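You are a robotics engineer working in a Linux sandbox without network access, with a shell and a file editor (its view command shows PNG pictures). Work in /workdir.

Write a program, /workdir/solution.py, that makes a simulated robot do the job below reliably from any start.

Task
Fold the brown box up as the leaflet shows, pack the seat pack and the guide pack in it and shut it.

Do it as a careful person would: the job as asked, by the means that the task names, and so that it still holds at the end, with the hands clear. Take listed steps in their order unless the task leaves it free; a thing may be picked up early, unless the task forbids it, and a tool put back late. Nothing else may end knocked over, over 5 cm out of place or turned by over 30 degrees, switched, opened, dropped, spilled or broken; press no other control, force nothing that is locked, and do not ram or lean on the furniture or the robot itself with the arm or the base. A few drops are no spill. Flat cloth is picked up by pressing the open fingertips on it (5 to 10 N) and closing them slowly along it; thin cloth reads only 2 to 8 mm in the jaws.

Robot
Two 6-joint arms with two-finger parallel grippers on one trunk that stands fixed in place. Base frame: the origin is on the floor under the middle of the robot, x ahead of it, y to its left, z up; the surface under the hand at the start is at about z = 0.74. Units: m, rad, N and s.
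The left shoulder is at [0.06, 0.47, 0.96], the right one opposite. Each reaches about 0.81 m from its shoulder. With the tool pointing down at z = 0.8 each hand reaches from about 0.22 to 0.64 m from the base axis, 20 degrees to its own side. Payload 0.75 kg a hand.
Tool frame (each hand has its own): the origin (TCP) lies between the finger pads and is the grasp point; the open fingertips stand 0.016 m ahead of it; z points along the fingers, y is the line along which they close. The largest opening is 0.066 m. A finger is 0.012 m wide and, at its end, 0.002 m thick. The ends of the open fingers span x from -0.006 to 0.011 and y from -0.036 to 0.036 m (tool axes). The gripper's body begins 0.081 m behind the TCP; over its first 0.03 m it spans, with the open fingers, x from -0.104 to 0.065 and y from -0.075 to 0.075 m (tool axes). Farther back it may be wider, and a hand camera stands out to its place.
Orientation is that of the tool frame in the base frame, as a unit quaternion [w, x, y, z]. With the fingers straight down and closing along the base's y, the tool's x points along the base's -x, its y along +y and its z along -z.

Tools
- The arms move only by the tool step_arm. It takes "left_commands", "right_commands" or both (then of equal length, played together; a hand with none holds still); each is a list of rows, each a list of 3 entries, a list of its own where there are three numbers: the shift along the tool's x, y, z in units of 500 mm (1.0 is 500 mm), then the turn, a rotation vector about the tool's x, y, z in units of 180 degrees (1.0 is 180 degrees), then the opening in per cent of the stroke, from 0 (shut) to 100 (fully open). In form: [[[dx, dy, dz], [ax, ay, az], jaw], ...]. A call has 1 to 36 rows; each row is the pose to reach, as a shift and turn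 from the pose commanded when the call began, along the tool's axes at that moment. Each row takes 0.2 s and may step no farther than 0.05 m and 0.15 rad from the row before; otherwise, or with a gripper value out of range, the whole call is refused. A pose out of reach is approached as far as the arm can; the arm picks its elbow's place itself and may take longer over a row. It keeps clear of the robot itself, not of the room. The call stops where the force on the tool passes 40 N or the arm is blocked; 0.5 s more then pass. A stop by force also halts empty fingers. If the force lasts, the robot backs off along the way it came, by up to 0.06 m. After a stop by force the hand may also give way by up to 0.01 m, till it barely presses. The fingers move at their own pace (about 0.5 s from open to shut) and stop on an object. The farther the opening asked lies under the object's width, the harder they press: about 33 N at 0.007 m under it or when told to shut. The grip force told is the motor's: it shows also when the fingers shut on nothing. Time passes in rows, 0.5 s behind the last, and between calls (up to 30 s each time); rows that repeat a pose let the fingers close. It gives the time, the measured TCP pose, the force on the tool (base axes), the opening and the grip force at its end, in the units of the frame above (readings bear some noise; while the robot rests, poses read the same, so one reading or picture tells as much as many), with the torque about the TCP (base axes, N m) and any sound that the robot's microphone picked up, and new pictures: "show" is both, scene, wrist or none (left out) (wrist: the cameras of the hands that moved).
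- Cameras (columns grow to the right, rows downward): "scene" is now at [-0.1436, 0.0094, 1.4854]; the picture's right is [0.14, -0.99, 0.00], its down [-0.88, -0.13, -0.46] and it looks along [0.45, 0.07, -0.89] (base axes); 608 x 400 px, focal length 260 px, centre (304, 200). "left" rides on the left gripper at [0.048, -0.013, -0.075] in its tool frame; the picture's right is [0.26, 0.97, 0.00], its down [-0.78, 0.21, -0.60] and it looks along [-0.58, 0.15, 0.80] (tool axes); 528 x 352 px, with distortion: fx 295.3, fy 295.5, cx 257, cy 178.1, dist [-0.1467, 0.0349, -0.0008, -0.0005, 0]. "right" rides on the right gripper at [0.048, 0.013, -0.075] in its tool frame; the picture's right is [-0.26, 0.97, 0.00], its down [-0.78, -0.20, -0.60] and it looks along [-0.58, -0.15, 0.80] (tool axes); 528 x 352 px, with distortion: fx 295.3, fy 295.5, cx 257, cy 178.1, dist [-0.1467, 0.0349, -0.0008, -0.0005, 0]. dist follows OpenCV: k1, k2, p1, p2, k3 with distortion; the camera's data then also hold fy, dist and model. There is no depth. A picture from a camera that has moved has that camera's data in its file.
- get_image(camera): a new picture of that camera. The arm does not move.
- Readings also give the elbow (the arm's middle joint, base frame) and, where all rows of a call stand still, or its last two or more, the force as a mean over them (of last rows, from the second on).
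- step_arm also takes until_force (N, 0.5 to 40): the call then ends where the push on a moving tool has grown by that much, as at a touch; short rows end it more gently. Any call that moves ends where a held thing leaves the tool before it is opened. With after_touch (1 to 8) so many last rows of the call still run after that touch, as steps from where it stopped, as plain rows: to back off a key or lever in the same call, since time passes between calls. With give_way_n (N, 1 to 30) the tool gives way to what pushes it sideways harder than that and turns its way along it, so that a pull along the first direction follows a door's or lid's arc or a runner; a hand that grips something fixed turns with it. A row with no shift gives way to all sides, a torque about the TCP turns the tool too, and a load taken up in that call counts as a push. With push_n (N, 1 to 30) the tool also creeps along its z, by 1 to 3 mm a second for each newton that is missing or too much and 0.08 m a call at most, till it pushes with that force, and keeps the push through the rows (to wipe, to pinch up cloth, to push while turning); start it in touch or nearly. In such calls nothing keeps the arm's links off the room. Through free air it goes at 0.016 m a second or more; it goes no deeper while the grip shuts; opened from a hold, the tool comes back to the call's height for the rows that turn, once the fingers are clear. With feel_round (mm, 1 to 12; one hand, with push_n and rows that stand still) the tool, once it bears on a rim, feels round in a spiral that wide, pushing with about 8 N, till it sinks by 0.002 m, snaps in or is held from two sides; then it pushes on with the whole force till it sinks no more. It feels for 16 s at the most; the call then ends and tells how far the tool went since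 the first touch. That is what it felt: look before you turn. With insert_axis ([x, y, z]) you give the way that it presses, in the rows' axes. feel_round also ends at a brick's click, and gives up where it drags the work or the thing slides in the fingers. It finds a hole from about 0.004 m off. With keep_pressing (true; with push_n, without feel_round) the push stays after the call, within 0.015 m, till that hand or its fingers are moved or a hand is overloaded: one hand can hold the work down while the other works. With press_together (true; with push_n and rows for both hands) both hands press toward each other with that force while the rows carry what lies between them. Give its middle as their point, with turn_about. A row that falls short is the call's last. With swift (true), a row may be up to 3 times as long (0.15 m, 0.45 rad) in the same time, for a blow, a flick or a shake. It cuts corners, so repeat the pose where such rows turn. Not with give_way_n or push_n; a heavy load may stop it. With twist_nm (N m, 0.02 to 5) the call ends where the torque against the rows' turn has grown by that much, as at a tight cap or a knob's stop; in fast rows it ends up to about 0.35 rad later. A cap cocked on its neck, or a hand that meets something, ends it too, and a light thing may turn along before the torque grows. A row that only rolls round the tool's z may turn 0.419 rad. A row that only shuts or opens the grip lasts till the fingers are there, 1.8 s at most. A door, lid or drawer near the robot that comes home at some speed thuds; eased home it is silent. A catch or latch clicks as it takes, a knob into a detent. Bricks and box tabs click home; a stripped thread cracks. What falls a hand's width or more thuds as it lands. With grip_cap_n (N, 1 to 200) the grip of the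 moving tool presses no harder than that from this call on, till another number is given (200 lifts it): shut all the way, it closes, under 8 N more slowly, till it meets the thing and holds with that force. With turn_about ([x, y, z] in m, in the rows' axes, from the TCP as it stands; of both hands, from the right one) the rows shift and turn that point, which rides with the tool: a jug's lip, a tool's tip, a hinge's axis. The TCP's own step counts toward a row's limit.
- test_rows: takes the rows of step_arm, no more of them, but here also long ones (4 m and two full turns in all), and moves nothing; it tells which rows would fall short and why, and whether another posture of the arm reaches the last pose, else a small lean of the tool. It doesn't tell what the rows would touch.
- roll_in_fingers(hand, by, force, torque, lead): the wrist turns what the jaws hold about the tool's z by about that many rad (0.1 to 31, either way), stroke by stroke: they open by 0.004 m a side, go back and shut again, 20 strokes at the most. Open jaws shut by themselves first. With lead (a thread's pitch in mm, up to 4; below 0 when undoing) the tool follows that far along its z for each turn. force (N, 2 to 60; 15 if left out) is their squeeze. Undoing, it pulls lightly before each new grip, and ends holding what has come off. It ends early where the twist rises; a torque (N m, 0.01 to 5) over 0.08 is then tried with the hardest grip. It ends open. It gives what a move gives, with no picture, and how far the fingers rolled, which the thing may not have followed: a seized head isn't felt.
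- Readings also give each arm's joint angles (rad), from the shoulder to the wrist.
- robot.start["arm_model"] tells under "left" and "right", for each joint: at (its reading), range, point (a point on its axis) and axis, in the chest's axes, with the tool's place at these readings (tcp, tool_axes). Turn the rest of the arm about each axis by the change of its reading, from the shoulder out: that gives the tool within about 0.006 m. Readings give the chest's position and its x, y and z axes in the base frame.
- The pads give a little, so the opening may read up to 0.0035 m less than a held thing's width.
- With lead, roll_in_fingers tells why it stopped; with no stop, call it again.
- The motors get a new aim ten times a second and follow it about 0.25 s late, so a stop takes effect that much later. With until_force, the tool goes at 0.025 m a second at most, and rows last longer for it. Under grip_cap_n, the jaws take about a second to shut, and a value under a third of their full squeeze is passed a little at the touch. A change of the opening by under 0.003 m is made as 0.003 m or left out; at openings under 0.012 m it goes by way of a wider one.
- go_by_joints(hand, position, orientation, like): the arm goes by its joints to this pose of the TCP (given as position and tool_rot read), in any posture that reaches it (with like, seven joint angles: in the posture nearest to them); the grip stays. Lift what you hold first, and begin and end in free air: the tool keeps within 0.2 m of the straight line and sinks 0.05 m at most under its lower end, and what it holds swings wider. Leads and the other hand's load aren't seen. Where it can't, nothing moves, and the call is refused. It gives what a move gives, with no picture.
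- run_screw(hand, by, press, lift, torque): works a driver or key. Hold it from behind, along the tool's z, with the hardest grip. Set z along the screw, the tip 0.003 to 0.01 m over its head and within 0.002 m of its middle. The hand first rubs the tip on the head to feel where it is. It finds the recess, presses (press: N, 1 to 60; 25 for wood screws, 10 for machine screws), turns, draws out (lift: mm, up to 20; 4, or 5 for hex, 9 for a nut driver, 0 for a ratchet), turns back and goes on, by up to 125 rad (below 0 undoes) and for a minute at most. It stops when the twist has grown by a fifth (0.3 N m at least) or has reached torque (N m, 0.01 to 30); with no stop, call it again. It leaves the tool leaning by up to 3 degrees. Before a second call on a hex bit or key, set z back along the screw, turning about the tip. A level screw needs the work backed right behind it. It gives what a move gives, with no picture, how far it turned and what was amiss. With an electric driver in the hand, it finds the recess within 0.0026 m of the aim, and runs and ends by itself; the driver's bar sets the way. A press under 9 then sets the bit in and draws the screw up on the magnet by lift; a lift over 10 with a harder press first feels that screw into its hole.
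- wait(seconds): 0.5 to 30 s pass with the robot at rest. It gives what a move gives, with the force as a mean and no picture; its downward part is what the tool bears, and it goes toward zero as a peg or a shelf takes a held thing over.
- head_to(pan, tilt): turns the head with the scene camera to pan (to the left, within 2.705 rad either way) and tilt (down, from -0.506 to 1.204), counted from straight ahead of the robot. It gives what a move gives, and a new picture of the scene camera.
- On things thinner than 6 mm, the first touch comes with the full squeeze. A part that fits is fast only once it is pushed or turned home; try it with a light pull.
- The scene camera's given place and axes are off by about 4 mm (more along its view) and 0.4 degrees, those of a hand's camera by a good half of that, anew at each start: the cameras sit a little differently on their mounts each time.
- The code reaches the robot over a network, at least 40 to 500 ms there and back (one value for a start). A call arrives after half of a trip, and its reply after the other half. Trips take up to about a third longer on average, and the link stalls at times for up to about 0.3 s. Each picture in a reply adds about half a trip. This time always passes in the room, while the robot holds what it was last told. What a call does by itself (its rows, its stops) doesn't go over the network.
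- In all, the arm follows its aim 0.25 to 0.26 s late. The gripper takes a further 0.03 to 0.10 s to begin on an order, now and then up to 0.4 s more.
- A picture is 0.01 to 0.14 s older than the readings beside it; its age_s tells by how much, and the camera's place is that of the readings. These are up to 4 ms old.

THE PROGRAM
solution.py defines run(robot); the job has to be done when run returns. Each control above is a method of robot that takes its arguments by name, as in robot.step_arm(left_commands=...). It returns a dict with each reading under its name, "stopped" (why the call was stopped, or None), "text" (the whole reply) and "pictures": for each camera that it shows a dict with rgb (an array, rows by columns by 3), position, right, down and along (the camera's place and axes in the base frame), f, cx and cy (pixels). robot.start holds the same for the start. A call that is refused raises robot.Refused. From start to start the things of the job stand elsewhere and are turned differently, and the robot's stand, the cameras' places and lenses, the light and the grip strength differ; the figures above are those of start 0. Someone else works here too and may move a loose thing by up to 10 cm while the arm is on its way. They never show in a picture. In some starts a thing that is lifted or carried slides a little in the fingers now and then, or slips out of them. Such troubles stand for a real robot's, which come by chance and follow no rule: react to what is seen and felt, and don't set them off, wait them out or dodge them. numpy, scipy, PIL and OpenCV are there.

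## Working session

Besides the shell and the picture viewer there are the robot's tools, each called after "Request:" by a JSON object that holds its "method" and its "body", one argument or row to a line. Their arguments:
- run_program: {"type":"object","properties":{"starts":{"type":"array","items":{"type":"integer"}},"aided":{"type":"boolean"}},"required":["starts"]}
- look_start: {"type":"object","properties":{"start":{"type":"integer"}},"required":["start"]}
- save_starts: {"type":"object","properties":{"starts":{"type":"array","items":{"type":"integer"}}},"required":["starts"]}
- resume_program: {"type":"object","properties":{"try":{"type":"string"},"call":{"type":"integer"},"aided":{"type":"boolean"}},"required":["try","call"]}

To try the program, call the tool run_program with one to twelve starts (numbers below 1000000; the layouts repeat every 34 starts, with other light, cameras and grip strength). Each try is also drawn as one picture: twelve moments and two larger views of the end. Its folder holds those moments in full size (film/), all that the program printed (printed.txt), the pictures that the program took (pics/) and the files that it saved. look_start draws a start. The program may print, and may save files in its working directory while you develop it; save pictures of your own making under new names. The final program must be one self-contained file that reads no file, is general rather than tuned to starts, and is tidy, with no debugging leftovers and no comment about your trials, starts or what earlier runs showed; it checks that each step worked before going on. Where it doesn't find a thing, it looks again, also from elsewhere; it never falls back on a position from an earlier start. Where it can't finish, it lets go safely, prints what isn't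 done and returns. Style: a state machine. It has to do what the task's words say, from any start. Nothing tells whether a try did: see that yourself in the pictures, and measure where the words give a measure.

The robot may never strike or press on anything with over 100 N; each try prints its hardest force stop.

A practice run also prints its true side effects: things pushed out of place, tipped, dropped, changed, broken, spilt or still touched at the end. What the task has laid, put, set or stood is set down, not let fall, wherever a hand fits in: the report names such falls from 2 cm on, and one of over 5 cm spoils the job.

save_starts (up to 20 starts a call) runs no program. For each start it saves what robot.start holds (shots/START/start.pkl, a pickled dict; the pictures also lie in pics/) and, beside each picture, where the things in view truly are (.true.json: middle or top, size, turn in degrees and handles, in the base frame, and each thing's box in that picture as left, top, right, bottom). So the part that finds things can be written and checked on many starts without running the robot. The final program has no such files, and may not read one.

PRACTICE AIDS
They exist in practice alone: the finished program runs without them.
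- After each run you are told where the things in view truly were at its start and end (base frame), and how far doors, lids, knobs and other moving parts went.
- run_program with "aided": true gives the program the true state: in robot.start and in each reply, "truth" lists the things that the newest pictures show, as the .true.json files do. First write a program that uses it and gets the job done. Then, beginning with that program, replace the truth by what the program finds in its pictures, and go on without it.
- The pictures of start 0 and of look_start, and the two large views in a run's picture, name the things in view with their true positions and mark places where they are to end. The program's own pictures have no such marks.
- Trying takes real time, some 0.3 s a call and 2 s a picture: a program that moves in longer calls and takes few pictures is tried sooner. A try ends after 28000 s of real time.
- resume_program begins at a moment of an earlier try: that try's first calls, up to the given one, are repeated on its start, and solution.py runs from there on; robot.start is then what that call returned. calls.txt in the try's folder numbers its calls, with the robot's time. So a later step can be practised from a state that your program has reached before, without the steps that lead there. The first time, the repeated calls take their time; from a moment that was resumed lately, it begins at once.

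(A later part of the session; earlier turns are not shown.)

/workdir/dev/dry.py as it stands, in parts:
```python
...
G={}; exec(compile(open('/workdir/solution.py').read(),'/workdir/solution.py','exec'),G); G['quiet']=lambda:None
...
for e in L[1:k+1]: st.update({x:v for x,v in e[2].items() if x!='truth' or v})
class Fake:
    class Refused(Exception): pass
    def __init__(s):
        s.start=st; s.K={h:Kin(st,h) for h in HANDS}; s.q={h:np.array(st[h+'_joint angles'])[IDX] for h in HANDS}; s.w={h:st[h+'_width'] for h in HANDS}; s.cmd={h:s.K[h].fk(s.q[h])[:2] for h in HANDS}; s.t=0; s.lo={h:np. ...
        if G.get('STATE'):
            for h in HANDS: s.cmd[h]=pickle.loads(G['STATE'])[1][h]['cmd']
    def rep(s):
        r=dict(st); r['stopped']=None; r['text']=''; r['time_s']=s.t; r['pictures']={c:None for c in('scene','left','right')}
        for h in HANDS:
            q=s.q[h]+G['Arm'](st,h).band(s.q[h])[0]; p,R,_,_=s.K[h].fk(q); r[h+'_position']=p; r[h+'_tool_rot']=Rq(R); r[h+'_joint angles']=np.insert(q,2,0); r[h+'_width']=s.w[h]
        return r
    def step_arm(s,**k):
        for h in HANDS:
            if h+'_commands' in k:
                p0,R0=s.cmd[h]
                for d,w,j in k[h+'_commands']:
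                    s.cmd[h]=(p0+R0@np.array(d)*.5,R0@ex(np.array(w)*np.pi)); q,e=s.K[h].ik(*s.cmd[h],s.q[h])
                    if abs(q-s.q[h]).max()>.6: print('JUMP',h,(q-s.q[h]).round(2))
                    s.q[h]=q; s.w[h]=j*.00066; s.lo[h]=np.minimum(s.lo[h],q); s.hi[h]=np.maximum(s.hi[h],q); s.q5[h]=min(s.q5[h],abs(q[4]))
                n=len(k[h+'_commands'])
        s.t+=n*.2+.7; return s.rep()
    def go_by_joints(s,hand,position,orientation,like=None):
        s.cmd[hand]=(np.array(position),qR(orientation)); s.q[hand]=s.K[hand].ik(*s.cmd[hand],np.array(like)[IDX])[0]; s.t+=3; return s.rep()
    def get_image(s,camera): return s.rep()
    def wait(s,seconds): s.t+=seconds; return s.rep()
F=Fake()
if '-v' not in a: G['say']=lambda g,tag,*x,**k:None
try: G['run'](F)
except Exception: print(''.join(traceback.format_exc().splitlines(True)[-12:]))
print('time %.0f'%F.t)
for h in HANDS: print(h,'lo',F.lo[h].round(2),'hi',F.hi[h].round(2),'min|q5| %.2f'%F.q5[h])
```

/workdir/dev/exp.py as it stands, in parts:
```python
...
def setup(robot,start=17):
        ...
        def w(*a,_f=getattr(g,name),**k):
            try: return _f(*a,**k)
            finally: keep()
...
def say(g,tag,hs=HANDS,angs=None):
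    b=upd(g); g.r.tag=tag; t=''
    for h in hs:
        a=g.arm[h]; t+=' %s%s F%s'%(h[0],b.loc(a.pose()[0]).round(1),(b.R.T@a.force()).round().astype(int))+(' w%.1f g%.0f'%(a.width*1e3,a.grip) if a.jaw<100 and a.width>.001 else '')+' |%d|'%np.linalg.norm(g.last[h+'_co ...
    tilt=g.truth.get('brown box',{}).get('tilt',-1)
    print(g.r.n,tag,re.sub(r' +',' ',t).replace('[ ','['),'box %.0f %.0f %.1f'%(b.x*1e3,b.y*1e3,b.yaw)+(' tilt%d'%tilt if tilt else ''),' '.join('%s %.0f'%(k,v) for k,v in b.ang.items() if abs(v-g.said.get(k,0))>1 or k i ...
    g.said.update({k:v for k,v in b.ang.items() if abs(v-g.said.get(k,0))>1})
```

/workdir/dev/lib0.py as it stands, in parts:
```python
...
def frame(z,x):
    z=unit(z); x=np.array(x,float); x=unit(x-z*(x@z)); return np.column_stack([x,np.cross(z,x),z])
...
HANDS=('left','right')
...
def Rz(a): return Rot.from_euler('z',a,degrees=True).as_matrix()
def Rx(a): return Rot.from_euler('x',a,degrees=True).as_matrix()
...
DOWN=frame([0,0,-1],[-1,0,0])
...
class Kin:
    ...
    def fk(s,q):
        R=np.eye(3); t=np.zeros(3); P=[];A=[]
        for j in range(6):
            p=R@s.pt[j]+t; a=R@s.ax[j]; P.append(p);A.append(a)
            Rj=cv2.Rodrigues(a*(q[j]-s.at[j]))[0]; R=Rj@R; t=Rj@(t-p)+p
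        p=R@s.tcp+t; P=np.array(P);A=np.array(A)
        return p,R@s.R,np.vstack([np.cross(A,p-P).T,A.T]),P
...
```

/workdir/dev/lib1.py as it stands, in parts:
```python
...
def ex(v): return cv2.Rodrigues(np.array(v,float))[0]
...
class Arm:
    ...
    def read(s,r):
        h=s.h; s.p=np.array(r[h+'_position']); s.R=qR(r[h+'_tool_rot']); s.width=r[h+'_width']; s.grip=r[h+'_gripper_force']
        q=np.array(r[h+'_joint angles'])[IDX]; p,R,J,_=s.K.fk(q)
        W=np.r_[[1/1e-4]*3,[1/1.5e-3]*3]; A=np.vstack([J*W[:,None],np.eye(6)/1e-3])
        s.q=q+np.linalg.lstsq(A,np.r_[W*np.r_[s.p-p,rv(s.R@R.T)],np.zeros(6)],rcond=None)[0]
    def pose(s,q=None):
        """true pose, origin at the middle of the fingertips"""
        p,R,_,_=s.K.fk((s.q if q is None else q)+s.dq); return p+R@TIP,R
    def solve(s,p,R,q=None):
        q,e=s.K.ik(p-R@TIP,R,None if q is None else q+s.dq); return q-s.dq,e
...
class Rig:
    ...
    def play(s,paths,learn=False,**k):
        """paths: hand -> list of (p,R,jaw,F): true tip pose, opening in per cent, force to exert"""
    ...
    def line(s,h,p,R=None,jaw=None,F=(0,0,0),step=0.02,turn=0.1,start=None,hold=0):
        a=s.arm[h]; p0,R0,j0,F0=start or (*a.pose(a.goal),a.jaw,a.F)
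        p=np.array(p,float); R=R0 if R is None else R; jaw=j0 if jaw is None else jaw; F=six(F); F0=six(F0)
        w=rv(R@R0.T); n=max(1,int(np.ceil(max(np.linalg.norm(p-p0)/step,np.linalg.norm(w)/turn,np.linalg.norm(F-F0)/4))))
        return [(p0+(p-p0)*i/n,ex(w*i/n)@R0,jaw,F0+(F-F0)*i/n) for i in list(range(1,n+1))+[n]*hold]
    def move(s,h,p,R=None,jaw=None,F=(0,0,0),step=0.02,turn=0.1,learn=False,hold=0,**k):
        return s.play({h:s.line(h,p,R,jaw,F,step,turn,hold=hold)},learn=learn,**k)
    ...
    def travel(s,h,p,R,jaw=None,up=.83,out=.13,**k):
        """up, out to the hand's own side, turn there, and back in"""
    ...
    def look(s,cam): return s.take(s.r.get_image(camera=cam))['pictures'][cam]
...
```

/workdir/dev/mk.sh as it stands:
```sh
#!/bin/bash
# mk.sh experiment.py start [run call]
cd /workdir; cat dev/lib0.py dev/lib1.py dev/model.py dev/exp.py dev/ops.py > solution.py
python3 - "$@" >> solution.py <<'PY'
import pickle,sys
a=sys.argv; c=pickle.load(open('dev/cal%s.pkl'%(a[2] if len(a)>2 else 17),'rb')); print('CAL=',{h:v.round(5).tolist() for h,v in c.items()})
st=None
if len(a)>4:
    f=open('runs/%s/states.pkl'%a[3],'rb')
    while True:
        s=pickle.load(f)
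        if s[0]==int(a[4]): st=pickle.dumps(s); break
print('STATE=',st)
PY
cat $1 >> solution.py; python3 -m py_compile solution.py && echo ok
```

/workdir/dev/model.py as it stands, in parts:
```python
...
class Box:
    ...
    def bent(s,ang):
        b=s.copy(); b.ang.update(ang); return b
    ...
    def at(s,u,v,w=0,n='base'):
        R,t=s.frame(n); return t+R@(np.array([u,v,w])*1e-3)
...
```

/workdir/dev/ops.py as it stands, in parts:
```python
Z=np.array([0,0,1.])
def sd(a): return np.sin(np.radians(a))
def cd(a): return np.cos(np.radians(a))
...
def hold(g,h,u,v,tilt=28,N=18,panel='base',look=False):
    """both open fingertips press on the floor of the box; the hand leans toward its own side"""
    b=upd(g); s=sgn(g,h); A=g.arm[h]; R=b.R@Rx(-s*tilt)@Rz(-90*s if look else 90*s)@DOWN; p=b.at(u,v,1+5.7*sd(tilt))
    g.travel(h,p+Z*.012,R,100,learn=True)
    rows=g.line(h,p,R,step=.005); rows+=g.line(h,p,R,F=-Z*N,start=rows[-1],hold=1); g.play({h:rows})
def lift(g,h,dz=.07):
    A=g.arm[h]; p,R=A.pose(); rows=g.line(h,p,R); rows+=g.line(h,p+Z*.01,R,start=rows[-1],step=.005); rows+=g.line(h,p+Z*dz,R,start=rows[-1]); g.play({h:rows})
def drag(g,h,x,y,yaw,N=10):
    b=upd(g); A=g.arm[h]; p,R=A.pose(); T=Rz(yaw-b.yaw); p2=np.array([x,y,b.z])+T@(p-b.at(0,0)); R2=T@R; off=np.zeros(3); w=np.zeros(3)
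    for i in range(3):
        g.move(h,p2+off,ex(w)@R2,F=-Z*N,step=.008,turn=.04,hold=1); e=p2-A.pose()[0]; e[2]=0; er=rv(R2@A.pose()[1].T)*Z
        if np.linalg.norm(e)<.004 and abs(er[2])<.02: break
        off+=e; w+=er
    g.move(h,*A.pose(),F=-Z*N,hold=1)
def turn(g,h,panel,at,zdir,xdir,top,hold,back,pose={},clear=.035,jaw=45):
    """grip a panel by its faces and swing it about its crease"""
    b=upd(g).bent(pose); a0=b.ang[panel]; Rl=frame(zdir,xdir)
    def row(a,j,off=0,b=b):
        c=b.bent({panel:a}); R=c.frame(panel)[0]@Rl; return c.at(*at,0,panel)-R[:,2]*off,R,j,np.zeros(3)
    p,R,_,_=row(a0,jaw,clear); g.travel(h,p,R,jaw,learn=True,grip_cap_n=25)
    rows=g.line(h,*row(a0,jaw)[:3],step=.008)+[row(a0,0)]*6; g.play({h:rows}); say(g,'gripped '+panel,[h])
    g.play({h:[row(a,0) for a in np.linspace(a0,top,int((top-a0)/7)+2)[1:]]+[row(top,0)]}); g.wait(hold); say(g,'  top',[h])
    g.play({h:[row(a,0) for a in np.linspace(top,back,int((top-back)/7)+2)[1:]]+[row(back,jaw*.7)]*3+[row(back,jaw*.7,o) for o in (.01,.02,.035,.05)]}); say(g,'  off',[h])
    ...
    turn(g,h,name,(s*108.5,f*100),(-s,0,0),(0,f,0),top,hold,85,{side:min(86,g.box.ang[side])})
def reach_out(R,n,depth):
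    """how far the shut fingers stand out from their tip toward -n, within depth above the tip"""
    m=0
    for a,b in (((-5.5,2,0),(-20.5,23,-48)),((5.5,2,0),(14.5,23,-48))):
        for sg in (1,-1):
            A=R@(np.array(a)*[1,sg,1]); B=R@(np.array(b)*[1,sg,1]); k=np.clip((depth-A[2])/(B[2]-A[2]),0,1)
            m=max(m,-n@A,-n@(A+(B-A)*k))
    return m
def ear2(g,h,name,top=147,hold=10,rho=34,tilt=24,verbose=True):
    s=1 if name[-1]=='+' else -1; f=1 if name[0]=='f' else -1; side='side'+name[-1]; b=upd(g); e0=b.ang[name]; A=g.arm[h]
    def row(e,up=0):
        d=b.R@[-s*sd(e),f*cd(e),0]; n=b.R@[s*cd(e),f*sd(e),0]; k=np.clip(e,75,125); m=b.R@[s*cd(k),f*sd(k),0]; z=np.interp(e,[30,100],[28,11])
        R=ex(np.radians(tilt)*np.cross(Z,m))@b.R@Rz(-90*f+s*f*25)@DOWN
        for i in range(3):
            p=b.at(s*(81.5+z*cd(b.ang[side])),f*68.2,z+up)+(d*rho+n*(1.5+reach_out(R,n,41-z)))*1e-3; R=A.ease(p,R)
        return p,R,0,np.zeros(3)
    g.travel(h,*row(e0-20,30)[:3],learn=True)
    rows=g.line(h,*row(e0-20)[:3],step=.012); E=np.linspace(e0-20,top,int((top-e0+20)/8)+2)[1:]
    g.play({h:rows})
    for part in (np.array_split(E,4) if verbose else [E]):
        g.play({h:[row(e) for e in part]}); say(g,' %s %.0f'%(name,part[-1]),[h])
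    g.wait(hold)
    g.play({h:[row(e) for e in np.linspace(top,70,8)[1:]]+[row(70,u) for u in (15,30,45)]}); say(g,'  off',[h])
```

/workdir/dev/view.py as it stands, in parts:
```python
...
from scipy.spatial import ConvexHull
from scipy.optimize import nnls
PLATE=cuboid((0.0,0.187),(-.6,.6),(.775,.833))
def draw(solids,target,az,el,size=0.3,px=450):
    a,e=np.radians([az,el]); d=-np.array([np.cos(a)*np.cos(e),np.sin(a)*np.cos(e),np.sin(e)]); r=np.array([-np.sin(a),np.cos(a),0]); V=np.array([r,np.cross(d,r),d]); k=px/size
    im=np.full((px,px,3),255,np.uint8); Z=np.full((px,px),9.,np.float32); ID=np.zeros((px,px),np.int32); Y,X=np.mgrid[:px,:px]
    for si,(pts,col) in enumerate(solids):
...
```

```bash
cd /workdir; cat $(ls -dt runs/*/ | head -1)out.txt
```

```text
82 held  r[0.5 -40.5 3.8] F[0 0 -14] |14| box 392 -100 0.2 side+ 85 fear+ -9 bear+ -9 side- 82 fear- -1 bear- -1
85  fear+ 17  l[82.9 105. 23.8] F[-4 3 3] |17| box 392 -101 0.2 side+ 86 fear+ 10
86  fear+ 63  l[64.9 95.9 20.8] F[-2 -3 -6] |16| box 392 -101 0.2 side+ 94 fear+ 30
87  fear+ 109  l[69.8 89.8 19.6] F[-1 -13 -15] |23| box 394 -104 -1.9 fear+ 39
88  fear+ 147  l[65.7 76. 18.7] F[-5 -4 0] |34| box 398 -110 -5.6 side+ 92 fear+ 89
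90   off  l[38.8 104.7 62.2] F[0 1 4] |9| box 398 -111 -6.0 side+ 84 fear+ 52
93  fear- 25  l[-78.3 101.5 26.4] F[0 2 3] |18| box 398 -110 -6.2 side- 89 fear- 16
94  fear- 71  l[-68.4 91.7 11.8] F[2 -1 4] |31| box 402 -114 -9.2 tilt1 front -2 top 2 side- 98 fear- 29
```

```bash
cd /workdir; python3 - <<'E'
s=open('dev/dry.py').read()
s=s.replace('''                n=len(k[h+'_commands'])
''','''                n=len(k[h+'_commands'])
        for i in range(0,n):
            s.check({h:(T[h][i] if T[h] else s.q[h]) for h in HANDS})
''').replace('''    def step_arm(s,**k):
''','''    def check(s,Q):
        H={}
        for h in HANDS:
            p,R,_,P=s.K[h].fk(Q[h]+G['CAL'][h][:6]); p=p+R@G['TIP']; H[h]={k:v@R.T+p for k,v in G['hand_parts'](h,s.w[h]).items()}
        def note(k,d):
            if d<s.gap.get(k,(15,))[0]: s.gap[k]=(round(d,1),round(s.t))
        def near(a,b): return (np.maximum(a.min(0)-b.max(0),b.min(0)-a.max(0))<.015).all()
        for h in HANDS:
            for k,a in H[h].items():
                if k[0]!='f': note(h[0]+'.'+k+'/table',(a[:,2].min()-.74)*1e3)
                for n,b in [('plate',PLATE)]+(list(H['right'].items()) if h=='left' else []):
                    if near(a,b): note(h[0]+'.'+k+'/'+n,dist(a,b))
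    def step_arm(s,**k):
        T={h:[] for h in HANDS}
''').replace('''s.q[h]=q; s.w''','''T[h].append(q); s.q[h]=q; s.w''').replace('''s.start=st;''','''s.gap={}; s.start=st;''').replace('''class Fake:''','''from scipy.optimize import nnls
PLATE=G['cuboid']((0.0,0.187),(-.6,.6),(.775,.833))
def dist(A,B):
    D=(A[:,None]-B[None]).reshape(-1,3)*1e3; x,_=nnls(np.vstack([D.T,np.full(len(D),1e3)]),[0,0,0,1e3],maxiter=2000); return float(np.linalg.norm(D.T@x/x.sum()))
class Fake:''').replace("print('time %.0f'%F.t)","print('time %.0f'%F.t,'gaps',{k:(float(a),b) for k,(a,b) in F.gap.items()})")
s=s.replace("try: G['run'](F)","""G['DRY']=True
def upd(g):
    if g.box is None or not hasattr(g,'dry'):
        g.dry=1; g.box=G['truth_box']({t['name'].replace('brown box ',''):t for t in st['truth']},g.box)
    return g.box
G['upd']=upd
try: G['run'](F)""")
open('dev/dry.py','w').write(s)
s=open('dev/ops.py').read()
s=s.replace("Z=np.array([0,0,1.])","Z=np.array([0,0,1.]); DRY=False",1)
s=s.replace('''    g.move(h,*A.pose(),F=-Z*N,hold=1)
''','''    g.move(h,*A.pose(),F=-Z*N,hold=1)
    if DRY: g.box.x,g.box.y,g.box.yaw=x,y,yaw
''')
a=s.index('def turn');b=s.index('def reach_out')
s=s[:a]+'''def turn(g,h,panel,at,zdir,xdir,top,hold,back,pose={},clear=.035,jaw=45,verbose=False):
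    """grip a panel by its faces and swing it about its crease"""
    b=upd(g); a0=b.ang[panel]; A=g.arm[h]; b2=b.bent(pose)
    def row(a,j,off=0,b=b2):
        c=b.bent({panel:a}); R=c.frame(panel)[0]@Rl; return c.at(*at,0,panel)-R[:,2]*off,R,j,np.zeros(3)
    for sg in (1,-1):
        Rl=frame(zdir,np.array(xdir)*sg); Q=np.array([A.solve(*row(a,0)[:2])[0] for a in np.linspace(a0,top,12)])
        if abs(Q[:,5]).max()<3 and abs(np.diff(Q[:,5])).max()<1: break
    p,R,_,_=row(a0,jaw,clear,b); g.travel(h,p,R,jaw,learn=True,grip_cap_n=25)
    rows=g.line(h,*row(a0,jaw,0,b)[:3],step=.008)+[row(a0,0,0,b)]*6; g.play({h:rows}); say(g,'gripped %s %d'%(panel,sg),[h])
    E=np.linspace(a0,top,int((top-a0)/7)+2)
    for part in (np.array_split(E,3) if verbose else [E]):
        g.play({h:[row(a,0) for a in part]+[row(part[-1],0)]}); say(g,' %s %.0f'%(panel,part[-1]),[h])
    g.wait(hold)
    g.play({h:[row(a,0) for a in np.linspace(top,back,int((top-back)/7)+2)[1:]]+[row(back,jaw*.7)]*3+[row(back,jaw*.7,o) for o in (.01,.02,.035,.05)]}); say(g,'  off',[h])
    if DRY: g.box.ang[panel]=back
def ear(g,h,name,top=147,hold=10,**k):
    s=1 if name[-1]=='+' else -1; f=1 if name[0]=='f' else -1; side='side'+name[-1]
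    turn(g,h,name,(s*108.5,f*100),(-s,0,0),(0,f,0),top,hold,85,{side:min(84,g.box.ang[side])},**k)
'''+s[b:s.index('def ear2')]
open('dev/ops.py','w').write(s)
E
cat > dev/x/e14.py <<'E'
def run(robot):
    g=setup(robot); g.look('scene'); h,o='right','left'
    drag(g,h,.39,-.19,0,N=14); lift(g,h); g.look('scene'); g.travel(h,np.array([.36,-.3,.88]),DOWN)
    hold(g,o,0,148,tilt=30,N=12); say(g,'held',[o])
    for n in ('fear+','fear-','bear+','bear-'): ear(g,h,n,verbose=True); g.look('scene')
    lift(g,o); g.travel('left',np.array([.36,.25,.92]),DOWN,show='both')
E
dev/mk.sh dev/x/e14.py 17 031_start17 77; python3 dev/dry.py 031_start17 77
```

```text
ok
time 154 gaps {'l.wrist/bigcam': (12.7, 63)}
left lo [0.48 0.03 1.26 0.03 0.62 0.66] hi [0.87 0.92 1.96 0.71 1.34 2.25] min|q5| 0.62
right lo [ 0.39 -0.11  0.69 -0.22  0.46 -1.43] hi [1.07 1.03 2.37 0.92 1.55 2.4 ] min|q5| 0.46
```

Request:
{"method": "resume_program", "body": {
  "try": "031_start17",
  "call": 77,
  "aided": true
}}

```text
start 17: the program ran to its end; ended at 409 s after 43 calls; force stops 0; side effects: none; picture: runs/033_start17/film.png
truly, at the start (base frame, m): brown box middle [0.388, 0.015, 0.741], turned 175.0 degrees; seat pack middle [0.349, 0.347, 0.752], turned 72.0 degrees; brown box inside top [0.388, 0.013, 0.743], turned 175.0 degrees; guide pack middle [0.453, 0.274, 0.75], turned -45.0 degrees; brown box right side middle [0.285, 0.024, 0.741], turned to 0.0 degrees (shut 90.0, open 0.0); brown box right back ear middle [0.277, -0.068, 0.741], turned to 0.0 degrees (shut 90.0, open 0.0); brown box back wall middle [0.38, -0.078, 0.741], turned to -0.0 degrees (shut 90.0, open 0.0); brown box right front ear middle [0.293, 0.119, 0.741], turned to -0.0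 degrees (shut 90.0, open 0.0); brown box right lid wing middle [0.279, -0.16, 0.741], turned to 0.0 degrees (shut 90.0, open 0.0); brown box front wall middle [0.396, 0.108, 0.741], turned to -0.0 degrees (shut 90.0, open 0.0); brown box lid middle [0.372, -0.166, 0.741], turned to 0.0 degrees (shut 90.0, open 0.0); brown box inner wall middle [0.4, 0.157, 0.741], turned to 0.0 degrees (shut 90.0, open 0.0); brown box wall top middle [0.398, 0.133, 0.741], turned to -0.0 degrees (shut 90.0, open 0.0); brown box left side middle [0.491, 0.006, 0.741], turned to 0.0 degrees (shut 90.0, open 0.0); brown box left back ear middle [0.482, -0.086, 0.741], turned to 0.0 degrees (shut 90.0, open 0.0); brown box left front ear middle [0.498, 0.101, 0.741], turned to -0.0 degrees (shut 90.0, open 0.0)
truly, at the end (base frame, m): brown box middle [0.382, -0.184, 0.742], turned -176.0 degrees; seat pack middle [0.349, 0.347, 0.752], turned 72.0 degrees; brown box inside top [0.382, -0.186, 0.743], turned -176.0 degrees; guide pack middle [0.453, 0.274, 0.75], turned -45.0 degrees; brown box right back ear middle [0.327, -0.256, 0.766], turned to 88.6 degrees (shut 90.0, open 0.0); brown box right side middle [0.298, -0.189, 0.763], turned to 82.7 degrees (shut 90.0, open 0.0); brown box back wall middle [0.388, -0.277, 0.741], turned to -0.0 degrees (shut 90.0, open 0.0); brown box left back ear middle [0.446, -0.249, 0.765], turned to 87.3 degrees (shut 90.0, open 0.0); brown box right lid wing middle [0.301, -0.374, 0.742], turned to 0.1 degrees (shut 90.0, open 0.0); brown box right front ear middle [0.32, -0.118, 0.766], turned to 86.7 degrees (shut 90.0, open 0.0); brown box lid middle [0.394, -0.365, 0.741], turned to 0.0 degrees (shut 90.0, open 0.0); brown box left side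 middle [0.466, -0.178, 0.763], turned to 84.2 degrees (shut 90.0, open 0.0); brown box left front ear middle [0.434, -0.111, 0.766], turned to 87.4 degrees (shut 90.0, open 0.0); brown box front wall middle [0.376, -0.091, 0.742], turned to -0.0 degrees (shut 90.0, open 0.0); brown box left lid wing middle [0.487, -0.361, 0.742], turned to 0.2 degrees (shut 90.0, open 0.0); brown box wall top middle [0.374, -0.066, 0.742], turned to -0.0 degrees (shut 90.0, open 0.0)
truly, parts that move: brown box right side turns from 90 (shut) to 0 (open) degrees: 0 at the start, 0 to 83.1 on the way, 82.7 at the end; brown box right back ear turns from 90 (shut) to 0 (open) degrees: 0 at the start, -1.4 to 148.7 on the way, 88.6 at the end; brown box back wall turns from 90 (shut) to 0 (open) degrees: -0 at the start, -0.5 to 0.4 on the way, -0 at the end; brown box right front ear turns from 90 (shut) to 0 (open) degrees: -0 at the start, -1.2 to 145.8 on the way, 86.7 at the end; brown box right lid wing turns from 90 (shut) to 0 (open) degrees: 0 at the start, 0 to 0.1 on the way, 0.1 at the end; brown box front wall turns from 90 (shut) to 0 (open) degrees: -0 at the start, -3.8 to 0.5 on the way, -0 at the end; brown box lid turns from 90 (shut) to 0 (open) degrees: 0 at the start, -0.2 to 0.3 on the way, 0 at the end; brown box inner wall turns from 90 (shut) to 0 (open) degrees: 0 at the start, 0 to 1.9 on the way, 0 at the end
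```

```bash
cd /workdir; cat $(ls -dt runs/*/ | head -1)out.txt
```

```text
86 held  l[-1.1 149.8 1.3] F[0 0 -9] |17| box 385 -185 4.5 side+ 85 fear+ -9 bear+ -9 side- 82 fear- -1 bear- -1
88 gripped fear+ 1  r[89.3 99.6 23.8] F[-1 0 -7] w1.9 g29 |5| box 385 -185 4.5 
89  fear+ 38  r[66.8 92.5 28. ] F[-1 0 -3] w1.9 g29 |31| box 385 -185 4.7 front -3 inner 2 fear+ 38
90  fear+ 93  r[55.1 67.4 26.8] F[-1 -1 1] w1.9 g29 |29| box 385 -185 4.5 tilt1 top 1 fear+ 93
91  fear+ 147  r[68.8 44.5 25.7] F[-1 -2 3] w1.9 g29 |16| box 383 -185 3.9 tilt1 fear+ 147
93   off  r[60. 72. 80.5] F[-1 -2 9] w21.0 g0 |8| box 382 -185 3.7 front -1 inner 0 fear+ 88
96 gripped fear- -1  r[-84.3 100.2 26.8] F[1 0 -5] w1.9 g29 |7| box 383 -185 3.7 
97  fear- 46  r[-60.4 91. 30. ] F[0 0 -3] w1.9 g30 |12| box 383 -185 3.7 front 0 top -0 fear- 45
98  fear- 100  r[-51. 61.6 31.7] F[1 2 -6] w1.9 g29 |19| box 382 -185 3.6 fear- 99
99  fear- 147  r[-64.5 38.3 29.3] F[1 3 -4] w1.9 g28 |14| box 382 -185 3.6 fear- 145
101   off  r[-60.1 70.1 81.1] F[-2 -2 9] w21.0 g0 |9| box 381 -185 3.2 front -1 fear- 87
104 gripped bear+ 1  r[89.6 -98.9 25.5] F[-1 0 -6] w1.9 g29 |7| box 381 -185 3.2 
105  bear+ 38  r[65.2 -92.3 28.5] F[-1 0 -3] w1.9 g29 |15| box 381 -185 3.2 bear+ 38
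106  bear+ 93  r[52.6 -65.6 30.9] F[0 0 0] w1.9 g28 |15| box 381 -185 3.2 bear+ 92
107  bear+ 147  r[66.7 -39.7 28.7] F[0 0 -1] w1.9 g29 |17| box 381 -185 3.2 bear+ 146
109   off  r[56.5 -71.8 79.9] F[-2 -2 13] w21.0 g0 |8| box 382 -185 3.7 bear+ 87
112 gripped bear- -1  r[-85.9 -100. 27.8] F[3 2 -19] w1.9 g29 |7| box 382 -184 3.9 front -0 bear- -0
113  bear- 46  r[-62.8 -90.3 30.9] F[0 -1 3] w1.9 g29 |14| box 382 -184 3.8 bear- 47
114  bear- 100  r[-55. -63.6 32.1] F[3 2 -3] w1.9 g29 |14| box 382 -184 3.9 bear- 101
115  bear- 147  r[-67.7 -43.3 29.7] F[3 3 -11] w1.9 g29 |10| box 383 -184 3.7 bear- 148
117   off  r[-61.4 -70.2 81.1] F[-1 0 5] w21.0 g0 |9| box 382 -184 3.7 bear- 89
```

```bash
cd /workdir; cat >> dev/ops.py <<'E'
O3=np.zeros(3)
def grab(g,h,panel,at,zdir,xdir,jaw=45,clear=.035,path=None):
    b=upd(g); A=g.arm[h]; p=b.at(*at,0,panel); best=None
    for sg in (1,-1):
        R=b.frame(panel)[0]@frame(zdir,np.array(xdir)*sg); q=A.solve(p,R)[0]
        if best is None or abs(q[5])<best[0]: best=(abs(q[5]),R)
    R=best[1]; g.travel(h,p-R[:,2]*clear,R,jaw,learn=True,grip_cap_n=25)
    g.play({h:g.line(h,p,R,jaw,step=.008)+[(p,R,0,O3)]*6}); say(g,'gripped '+panel,[h]); return p,R
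def letgo(g,h,jaw=35,clear=.05):
    p,R=g.arm[h].pose(g.arm[h].goal); g.play({h:[(p,R,jaw,O3)]*3+[(p-R[:,2]*clear*k,R,jaw,O3) for k in (.2,.4,.7,1)]})
def carry(g,h,x,y,yaw,v=-25,s=-1):
    p,R=grab(g,h,'side'+'-+'[s>0],(s*107,v),(-s,0,0),(0,1,0)); b=upd(g); T=Rz(yaw-b.yaw)
    g.move(h,np.array([x,y,b.z])+T@(p-b.at(0,0)),T@R,step=.012,turn=.06,hold=1); letgo(g,h)
    if DRY: g.box.x,g.box.y,g.box.yaw=x,y,yaw
    say(g,'carried',[h])
def tipup(g,h,name,top,hold):
    s=1 if name[-1]=='+' else -1; f=1 if name[0]=='f' else -1
    p,R=grab(g,h,name,(s*106,f*100),(-s,0,0),(0,1,0)); b=upd(g); O=b.at(0,f*71.6); ax=b.R@[-f,0,0]
    def row(a): T=ex(ax*np.radians(a)); return O+T@(p-O),T@R,0,np.r_[0,0,-min(3,a/5)]
    E=np.linspace(0,top,int(top/5)+1); g.play({h:[row(a) for a in E]}); say(g,'tipped',[h]); g.wait(hold)
    g.play({h:[row(a) for a in E[::-1]]}); letgo(g,h); say(g,'back',[h])
    if DRY: g.box.ang['front' if f>0 else 'back']=25
def v2(a): return np.array([cd(a),sd(a)])
def roll(g,h,verbose=True):
    b=upd(g); A=g.arm[h]; f0=b.ang['front']; b0=b.ang['top']+b.ang['inner']
    def row(f,be,out=0,up=0,lead=0):
        al=f+be; t=np.interp(be,[0,90,180],[0,50,90]); ln=np.interp(al,[180,225,250,265],[40,22,9,2]); e=v2(-ln)
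        E=43*v2(f)+6.8*v2(f+t)+40*v2(al)+1.5*v2(al-90); I=E-13*v2(max(al,75))+e*np.interp(al,[120,170],[2,0])
        n=v2(f-90); w=np.interp(al,[30,90,140],[20,44,44])
        if al>140: w=np.interp(al,[140,165],[44,(1.5-n@I)/(n@e)])
        M=I+e*w/2+[out,up]
        return b.at(0,71.6+M[0],M[1]),b.R@Rx(-ln)@DOWN,float(np.clip((w-2-lead)/.66,0,100)),O3
    g.travel(h,*row(f0,b0,14,30)[:3],learn=True,grip_cap_n=200); g.play({h:g.line(h,*row(f0,b0,14)[:3],step=.01)+[row(f0,b0,o) for o in (10,6,3,0)]}); say(g,'at edge',[h])
    K=[(f0,b0),(50,28),(58,55),(63,82),(69,97),(80,95),(90,92),(90,115),(90,140),(90,160),(90,180)]
    for k0,k1 in zip(K,K[1:]):
        n=int(max(abs(k1[0]-k0[0])/3,abs(k1[1]-k0[1])/6))+1
        g.play({h:[row(*k,lead=np.interp(k[1],[100,180],[0,3])) for k in np.linspace(k0,k1,n+1)[1:]]}); say(g,' roll %d %d'%k1,[h],('front','top','inner'))
    p,R,j,_=row(90,180); g.play({h:[(p,R,0,O3)]*4}); say(g,' shut',[h]); letgo(g,h); say(g,' off',[h],('front','top','inner'))
E
cat > dev/x/e15.py <<'E'
def run(robot):
    g=setup(robot); g.look('scene'); h,o='left','right'
    carry(g,o,.385,-.05,0); g.travel(o,np.array([.36,-.25,.9]),DOWN); g.look('scene')
    tipup(g,h,'fear-',50,4); g.travel(h,np.array([.36,.2,.88]),DOWN); g.look('scene')
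    hold(g,o,0,-22,tilt=28,N=16); say(g,'held',[o])
    roll(g,h)
    g.travel('left',np.array([.36,.25,.92]),DOWN); lift(g,o); g.travel(o,np.array([.36,-.25,.92]),DOWN,show='both'); say(g,'end')
E
tail -2 runs/033_start17/calls.txt | cut -c1-150; dev/mk.sh dev/x/e15.py 17 033_start17 120; python3 dev/dry.py 033_start17 120
```

```text
119 402.6 s step_arm
120 409.1 s step_arm
ok
time 86 gaps {}
left lo [ 0.41  0.08  1.   -0.1   0.26 -1.07] hi [1.07 0.92 2.06 2.19 1.29 1.24] min|q5| 0.26
right lo [ 0.52  0.01  1.61 -0.2   0.55 -0.74] hi [1.1  0.71 2.17 0.74 1.21 1.87] min|q5| 0.55
```

Request:
{"method": "resume_program", "body": {
  "try": "033_start17",
  "call": 120,
  "aided": true
}}

```text
start 17: the program ran to its end; ended at 495 s after 34 calls; force stops 0; side effects: none; picture: runs/034_start17/film.png
truly, at the start (base frame, m): brown box middle [0.388, 0.015, 0.741], turned 175.0 degrees; seat pack middle [0.349, 0.347, 0.752], turned 72.0 degrees; brown box inside top [0.388, 0.013, 0.743], turned 175.0 degrees; guide pack middle [0.453, 0.274, 0.75], turned -45.0 degrees; brown box right side middle [0.285, 0.024, 0.741], turned to 0.0 degrees (shut 90.0, open 0.0); brown box right back ear middle [0.277, -0.068, 0.741], turned to 0.0 degrees (shut 90.0, open 0.0); brown box back wall middle [0.38, -0.078, 0.741], turned to -0.0 degrees (shut 90.0, open 0.0); brown box right front ear middle [0.293, 0.119, 0.741], turned to -0.0 degrees (shut 90.0, open 0.0); brown box right lid wing middle [0.279, -0.16, 0.741], turned to 0.0 degrees (shut 90.0, open 0.0); brown box front wall middle [0.396, 0.108, 0.741], turned to -0.0 degrees (shut 90.0, open 0.0); brown box lid middle [0.372, -0.166, 0.741], turned to 0.0 degrees (shut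 90.0, open 0.0); brown box inner wall middle [0.4, 0.157, 0.741], turned to 0.0 degrees (shut 90.0, open 0.0); brown box wall top middle [0.398, 0.133, 0.741], turned to -0.0 degrees (shut 90.0, open 0.0); brown box left side middle [0.491, 0.006, 0.741], turned to 0.0 degrees (shut 90.0, open 0.0); brown box left back ear middle [0.482, -0.086, 0.741], turned to 0.0 degrees (shut 90.0, open 0.0); brown box left front ear middle [0.498, 0.101, 0.741], turned to -0.0 degrees (shut 90.0, open 0.0)
truly, at the end (base frame, m): brown box middle [0.354, -0.073, 0.741], turned 162.0 degrees; seat pack middle [0.349, 0.347, 0.752], turned 72.0 degrees; brown box inside top [0.354, -0.075, 0.743], turned 162.0 degrees; guide pack middle [0.453, 0.274, 0.75], turned -45.0 degrees; brown box left back ear middle [0.395, -0.164, 0.77], turned to 74.8 degrees (shut 90.0, open 0.0); brown box left lid wing middle [0.386, -0.277, 0.742], turned to 0.2 degrees (shut 90.0, open 0.0); brown box lid middle [0.298, -0.245, 0.741], turned to -0.0 degrees (shut 90.0, open 0.0); brown box back wall middle [0.325, -0.162, 0.741], turned to 0.0 degrees (shut 90.0, open 0.0); brown box lid flap middle [0.272, -0.325, 0.742], turned to 0.0 degrees (shut 90.0, open 0.0); brown box left side middle [0.439, -0.1, 0.762], turned to 69.4 degrees (shut 90.0, open 0.0); brown box right lid wing middle [0.209, -0.219, 0.742], turned to 0.0 degrees (shut 90.0, open 0.0); brown box inner wall middle [0.383, 0.017, 0.808], turned to 1.4 degrees (shut 90.0, open 0.0); brown box right side middle [0.268, -0.045, 0.761], turned to 66.9 degrees (shut 90.0, open 0.0); brown box left front ear middle [0.436, -0.028, 0.771], turned to 90.8 degrees (shut 90.0, open 0.0); brown box right front ear middle [0.313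, 0.012, 0.772], turned to 90.7 degrees (shut 90.0, open 0.0); brown box front wall middle [0.379, 0.004, 0.761], turned to 63.7 degrees (shut 90.0, open 0.0)
truly, parts that move: brown box right side turns from 90 (shut) to 0 (open) degrees: 0 at the start, 0 to 84.6 on the way, 66.9 at the end; brown box right back ear turns from 90 (shut) to 0 (open) degrees: 0 at the start, -1.4 to 148.7 on the way, 71.4 at the end; brown box back wall turns from 90 (shut) to 0 (open) degrees: -0 at the start, -13.2 to 1 on the way, 0 at the end; brown box right front ear turns from 90 (shut) to 0 (open) degrees: -0 at the start, -1.2 to 145.8 on the way, 90.7 at the end; brown box right lid wing turns from 90 (shut) to 0 (open) degrees: 0 at the start, 0 to 0.1 on the way, 0 at the end; brown box front wall turns from 90 (shut) to 0 (open) degrees: -0 at the start, -3.8 to 113.2 on the way, 63.7 at the end; brown box lid turns from 90 (shut) to 0 (open) degrees: 0 at the start, -10 to 0.3 on the way, -0 at the end; brown box inner wall turns from 90 (shut) to 0 (open) degrees: 0 at the start, 0 to 7.4 on the way, 1.4 at the end
```

```bash
cd /workdir; cat $(ls -dt runs/*/ | head -1)out.txt
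```

```text
123 gripped side-  r[-83.9 -24.7 25.5] F[2 0 -9] w1.9 g29 |4| box 382 -184 3.9 side+ 84 fear+ 87 bear+ 87 side- 82 fear- 87 bear- 89
125 carried  r[-89.4 -23.8 75.9] F[0 1 4] w22.9 g0 |9| box 383 -52 -0.2 
129 gripped fear-  l[-52.2 68.8 24.6] F[1 0 -3] w1.9 g29 |10| box 383 -50 -0.5 
130 tipped  l[-52.4 73.3 25.6] F[-2 -1 10] w2.9 g29 |8| box 375 -37 -6.2 tilt41 front 35 top 4 inner 2 back -13 lid -10 side- 80
133 back  l[-57.1 74.6 78.6] F[-2 1 9] w22.9 g0 |7| box 355 -71 -17.5 front 17 top 1 back -0 lid 0 side- 83
137 held  r[-0.6 -22.7 3.4] F[1 3 -27] |12| box 354 -71 -17.7 bear+ 79 bear- 72
139 at edge  l[0.1 164.7 5.3] F[3 -3 -3] w17.9 g0 |15| box 354 -72 -17.9 
140  roll 50 28  l[0.5 131.3 52.8] F[0 -3 -3] w37.3 g0 |8| box 354 -72 -17.9 front 51 top 9 inner 7 side- 81
141  roll 58 55  l[2.3 109.5 51.8] F[1 -4 -3] w42.9 g0 |18| box 354 -72 -17.9 front 70 top 7 inner 6
142  roll 63 82  l[2.1 88.9 46. ] F[1 -4 -5] w39.8 g0 |20| box 354 -72 -17.9 front 87 top 6 inner 4 fear+ 89
143  roll 69 97  l[4.5 81.1 40.3] F[1 -6 -5] w33.1 g0 |24| box 354 -72 -17.9 front 93 top 8 inner 3 fear+ 117
144  roll 80 95  l[7. 72.9 38.2] F[1 -8 -6] w35.5 g0 |23| box 354 -72 -17.9 front 101 top 10 inner 4 side+ 72 fear+ 141 bear+ 77 side- 74
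145  roll 90 92  l[7.1 68.3 34.7] F[2 -8 -8] w40.2 g0 |29| box 354 -72 -18.0 front 106 top 20 inner 6 side+ 69 fear+ 153 side- 69
146  roll 90 115  l[7.4 63.5 36. ] F[0 -5 -8] w35.5 g0 |23| box 354 -73 -18.0 front 110 top 29 inner 6 side+ 63 bear+ 75 side- 63 bear- 71
147  roll 90 140  l[7.6 56.8 38.4] F[0 -1 -10] w25.1 g1 |22| box 354 -73 -18.0 front 113 top 38 inner 6 side+ 59 side- 59
148  roll 90 160  l[6.9 54.5 40.5] F[-2 2 -9] w16.2 g3 |21| box 354 -73 -18.0 front 113 top 36 inner 5 side+ 57 fear+ 152 side- 57
149  roll 90 180  l[6.8 63.8 38.2] F[0 0 -10] w4.6 g1 |9| box 354 -73 -18.0 front 106 top 17 inner 1 fear+ 132
150  shut  l[6.9 64. 38.7] F[-2 2 -11] |19| box 354 -72 -18.0 front 101 side+ 61 fear+ 118 side- 60
151  off  l[2.3 76.4 65.7] F[-3 2 14] w22.9 g0 |9| box 354 -72 -18.0 front 91 top 17 inner 2 side+ 69 fear+ 95 side- 66
154 end  l[-96.2 310.3 180.9] F[0 1 0] w23.0 g0 |10| r[59.8 -166.1 178.2] F[0 -1 1] |13| box 354 -73 -17.9 front 64 fear+ 91 side- 67 fear- 91
```

```bash
cd /workdir; python3 - <<'E'
s=open('dev/ops.py').read()
s=s.replace('''def grab(g,h,panel,at,zdir,xdir,jaw=45,clear=.035,path=None):''','''def grab(g,h,panel,at,zdir,xdir,jaw=45,clear=.035,signs=(1,-1)):''').replace('''    for sg in (1,-1):
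        R=b.frame(panel)''','''    for sg in signs:
        R=b.frame(panel)''')
s=s.replace('''def tipup(g,h,name,top,hold):
    s=1 if name[-1]=='+' else -1; f=1 if name[0]=='f' else -1
    p,R=grab(g,h,name,(s*106,f*100),(-s,0,0),(0,1,0));''','''def tipup(g,h,s,f,top,hold):
    p,R=grab(g,h,'side'+'-+'[s>0],(s*99,f*38),(-s,0,0),(0,f,0),signs=(1,));''')
s=s.replace("clear=.035,signs","clear=.04,signs")
s=s.replace("I=E-13*v2(max(al,75))","I=E-np.interp(be,[60,120],[9,12])*v2(max(al,75))")
s=s.replace("float(np.clip((w-2-lead)/.66,0,100)),O3\n    g.travel(h,*row(f0,b0,14,30)","float(np.clip((w-2-lead)/.66,0,100)),b.R@np.r_[0,v2(al+90)]*np.interp(al,[f0+b0,f0+b0+40,180,230],[0,2.3,3,0])*(out==0)\n    g.travel(h,*row(f0,b0,14,30)")
s=s.replace("K=[(f0,b0),(50,28),(58,55),(63,82),(69,97),(80,95),(90,92),(90,115),","K=[(f0,b0),(52,16),(70,28),(84,44),(89,65),(90,90),(90,115),")
s=s.replace("t=np.interp(be,[0,90,180],[0,50,90])","t=np.interp(be,[0,90,180],[0,52,90])")
open('dev/ops.py','w').write(s)
E
cat > dev/x/e15.py <<'E'
def run(robot):
    g=setup(robot); g.look('scene'); h,o='left','right'
    tipup(g,h,-1,1,62,4); g.travel(h,np.array([.36,.2,.88]),DOWN); g.look('scene')
    hold(g,o,0,-12,tilt=25,N=16); say(g,'held',[o])
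    roll(g,h)
    g.travel('left',np.array([.36,.25,.92]),DOWN); lift(g,o); g.travel(o,np.array([.36,-.25,.92]),DOWN,show='both'); say(g,'end')
E
dev/mk.sh dev/x/e15.py 17 034_start17 127; python3 dev/dry.py 034_start17 127
```

```text
ok
time 73 gaps {'l.rail/cam': (13.3, 57)}
left lo [ 0.42  0.08  0.99 -0.1   0.21 -2.9 ] hi [1.16 0.92 2.14 2.47 1.29 0.98] min|q5| 0.21
right lo [ 0.54  0.1   1.62 -0.02  0.57  0.56] hi [0.77 0.73 1.92 0.6  1.21 1.99] min|q5| 0.57
```

Request:
{"method": "resume_program", "body": {
  "try": "034_start17",
  "call": 127,
  "aided": true
}}

```text
start 17: the program ran to its end; ended at 504 s after 27 calls; force stops 0; side effects: none; picture: runs/035_start17/film.png
truly, at the start (base frame, m): brown box middle [0.388, 0.015, 0.741], turned 175.0 degrees; seat pack middle [0.349, 0.347, 0.752], turned 72.0 degrees; brown box inside top [0.388, 0.013, 0.743], turned 175.0 degrees; guide pack middle [0.453, 0.274, 0.75], turned -45.0 degrees; brown box right side middle [0.285, 0.024, 0.741], turned to 0.0 degrees (shut 90.0, open 0.0); brown box right back ear middle [0.277, -0.068, 0.741], turned to 0.0 degrees (shut 90.0, open 0.0); brown box back wall middle [0.38, -0.078, 0.741], turned to -0.0 degrees (shut 90.0, open 0.0); brown box right front ear middle [0.293, 0.119, 0.741], turned to -0.0 degrees (shut 90.0, open 0.0); brown box right lid wing middle [0.279, -0.16, 0.741], turned to 0.0 degrees (shut 90.0, open 0.0); brown box front wall middle [0.396, 0.108, 0.741], turned to -0.0 degrees (shut 90.0, open 0.0); brown box lid middle [0.372, -0.166, 0.741], turned to 0.0 degrees (shut 90.0, open 0.0); brown box inner wall middle [0.4, 0.157, 0.741], turned to 0.0 degrees (shut 90.0, open 0.0); brown box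 wall top middle [0.398, 0.133, 0.741], turned to -0.0 degrees (shut 90.0, open 0.0); brown box left side middle [0.491, 0.006, 0.741], turned to 0.0 degrees (shut 90.0, open 0.0); brown box left back ear middle [0.482, -0.086, 0.741], turned to 0.0 degrees (shut 90.0, open 0.0); brown box left front ear middle [0.498, 0.101, 0.741], turned to -0.0 degrees (shut 90.0, open 0.0)
truly, at the end (base frame, m): brown box middle [0.388, -0.051, 0.741], turned -179.0 degrees; seat pack middle [0.349, 0.347, 0.752], turned 72.0 degrees; brown box inside top [0.388, -0.052, 0.743], turned -179.0 degrees; guide pack middle [0.453, 0.274, 0.75], turned -45.0 degrees; brown box lid middle [0.392, -0.232, 0.742], turned to 0.0 degrees (shut 90.0, open 0.0); brown box right lid wing middle [0.299, -0.237, 0.742], turned to 0.1 degrees (shut 90.0, open 0.0); brown box lid flap middle [0.394, -0.315, 0.742], turned to -0.3 degrees (shut 90.0, open 0.0); brown box right back ear middle [0.33, -0.121, 0.766], turned to 88.4 degrees (shut 90.0, open 0.0); brown box back wall middle [0.39, -0.144, 0.742], turned to 0.0 degrees (shut 90.0, open 0.0); brown box left lid wing middle [0.485, -0.233, 0.742], turned to 0.2 degrees (shut 90.0, open 0.0); brown box left back ear middle [0.448, -0.119, 0.764], turned to 87.1 degrees (shut 90.0, open 0.0); brown box wall top middle [0.386, 0.048, 0.779], turned to 35.6 degrees (shut 90.0, open 0.0); brown box inner wall middle [0.386, 0.03, 0.793], turned to 61.1 degrees (shut 90.0, open 0.0); brown box right side middle [0.304, -0.053, 0.763], turned to 83.0 degrees (shut 90.0, open 0.0); brown box front wall middle [0.386, 0.034, 0.759], turned to 51.8 degrees (shut 90.0, open 0.0); brown box left side middle [0.471, -0.049, 0.763], turned to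 86.2 degrees (shut 90.0, open 0.0)
truly, parts that move: brown box right side turns from 90 (shut) to 0 (open) degrees: 0 at the start, 0 to 87.9 on the way, 83 at the end; brown box right back ear turns from 90 (shut) to 0 (open) degrees: 0 at the start, 0 to 88.6 on the way, 88.4 at the end; brown box back wall turns from 90 (shut) to 0 (open) degrees: -0 at the start, -13.1 to 2.8 on the way, 0 at the end; brown box right front ear turns from 90 (shut) to 0 (open) degrees: -0 at the start, -0 to 99.8 on the way, 86.7 at the end; brown box right lid wing turns from 90 (shut) to 0 (open) degrees: 0 at the start, 0 to 0.1 on the way, 0.1 at the end; brown box front wall turns from 90 (shut) to 0 (open) degrees: -0 at the start, -0 to 91.6 on the way, 51.8 at the end; brown box lid turns from 90 (shut) to 0 (open) degrees: 0 at the start, -10.2 to 0.2 on the way, 0 at the end; brown box inner wall turns from 90 (shut) to 0 (open) degrees: 0 at the start, 0 to 113.7 on the way, 61.1 at the end
```

```bash
cd /workdir; cat $(ls -dt runs/*/ | head -1)out.txt
```

```text
130 gripped side-  l[-85.1 38.3 14. ] F[1 0 -4] w1.9 g29 |6| box 386 -52 -0.6 side+ 84 fear+ 87 bear+ 87 side- 83 fear- 87 bear- 88
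131 tipped  l[-85.8 38.1 13.7] F[1 -1 4] w2.2 g29 |7| box 384 -23 -2.5 tilt40 front 31 top 5 inner 4 back -13 lid -10
134 back  l[-95.8 36.6 68.1] F[0 -1 2] w23.0 g0 |9| box 388 -49 1.5 front 14 top 1 inner 1 back -0 lid 0
138 held  r[-0.3 -12.7 3.7] F[0 0 -11] |15| box 388 -49 1.5 
140 at edge  l[0.7 166.2 4.4] F[-1 -1 -4] w17.9 g0 |13| box 388 -49 1.5 
141  roll 52 16  l[0.2 130. 57.3] F[-2 -1 2] w33.3 g0 |10| box 388 -50 1.3 front 51 top 9 inner 7
142  roll 70 28  l[0.1 101.8 63.2] F[1 -4 -5] w42.9 g0 |15| box 388 -50 1.3 front 76 top 7 inner 6
143  roll 84 44  l[-0.4 75.5 63.9] F[1 -6 -5] w42.7 g0 |17| box 388 -50 1.3 front 91 top 11 inner 9 fear+ 91 fear- 91
144  roll 89 65  l[0. 59. 55.7] F[3 -8 -7] w39.8 g0 |17| box 388 -50 1.3 front 92 top 32 inner 13 fear+ 103 fear- 100
145  roll 90 90  l[0.5 54.6 40.3] F[2 -3 -5] w47.0 g2 |16| box 388 -50 1.3 front 91 top 56 inner 12 fear+ 97 fear- 98
146  roll 90 115  l[1. 54.8 37.4] F[0 0 -3] w37.1 g2 |21| box 388 -50 1.3 front 91 top 67 inner 15 fear+ 100 side- 84 fear- 100
147  roll 90 140  l[1.5 57.4 32.5] F[2 -5 -12] w27.8 g11 |31| box 388 -50 1.3 front 91 top 57 inner 53 fear+ 97 fear- 97
148  roll 90 160  l[1.1 63. 27.7] F[0 -1 -4] w16.6 g6 |23| box 388 -51 1.1 front 91 top 60 inner 91 side+ 86 fear+ 93 side- 86 fear- 93
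149  roll 90 180  l[1. 67.3 25.6] F[0 0 -2] w8.8 g16 |23| box 388 -51 1.1 front 90 top 66 inner 112 side+ 88 fear+ 90 side- 88 fear- 90
150  shut  l[1. 67.1 25.4] F[0 -1 -4] w8.3 g29 |28| box 388 -51 1.1 inner 114
151  off  l[-0.3 69.8 66.2] F[-1 2 7] w23.4 g0 |7| box 388 -50 1.3 front 52 top 36 inner 61 side+ 86 fear+ 88 side- 83 fear- 87
154 end  l[-22.2 304. 180. ] F[0 1 1] w23.4 g0 |13| r[-31.3 -198.8 180.4] F[0 0 2] |8| box 388 -51 1.3 
```

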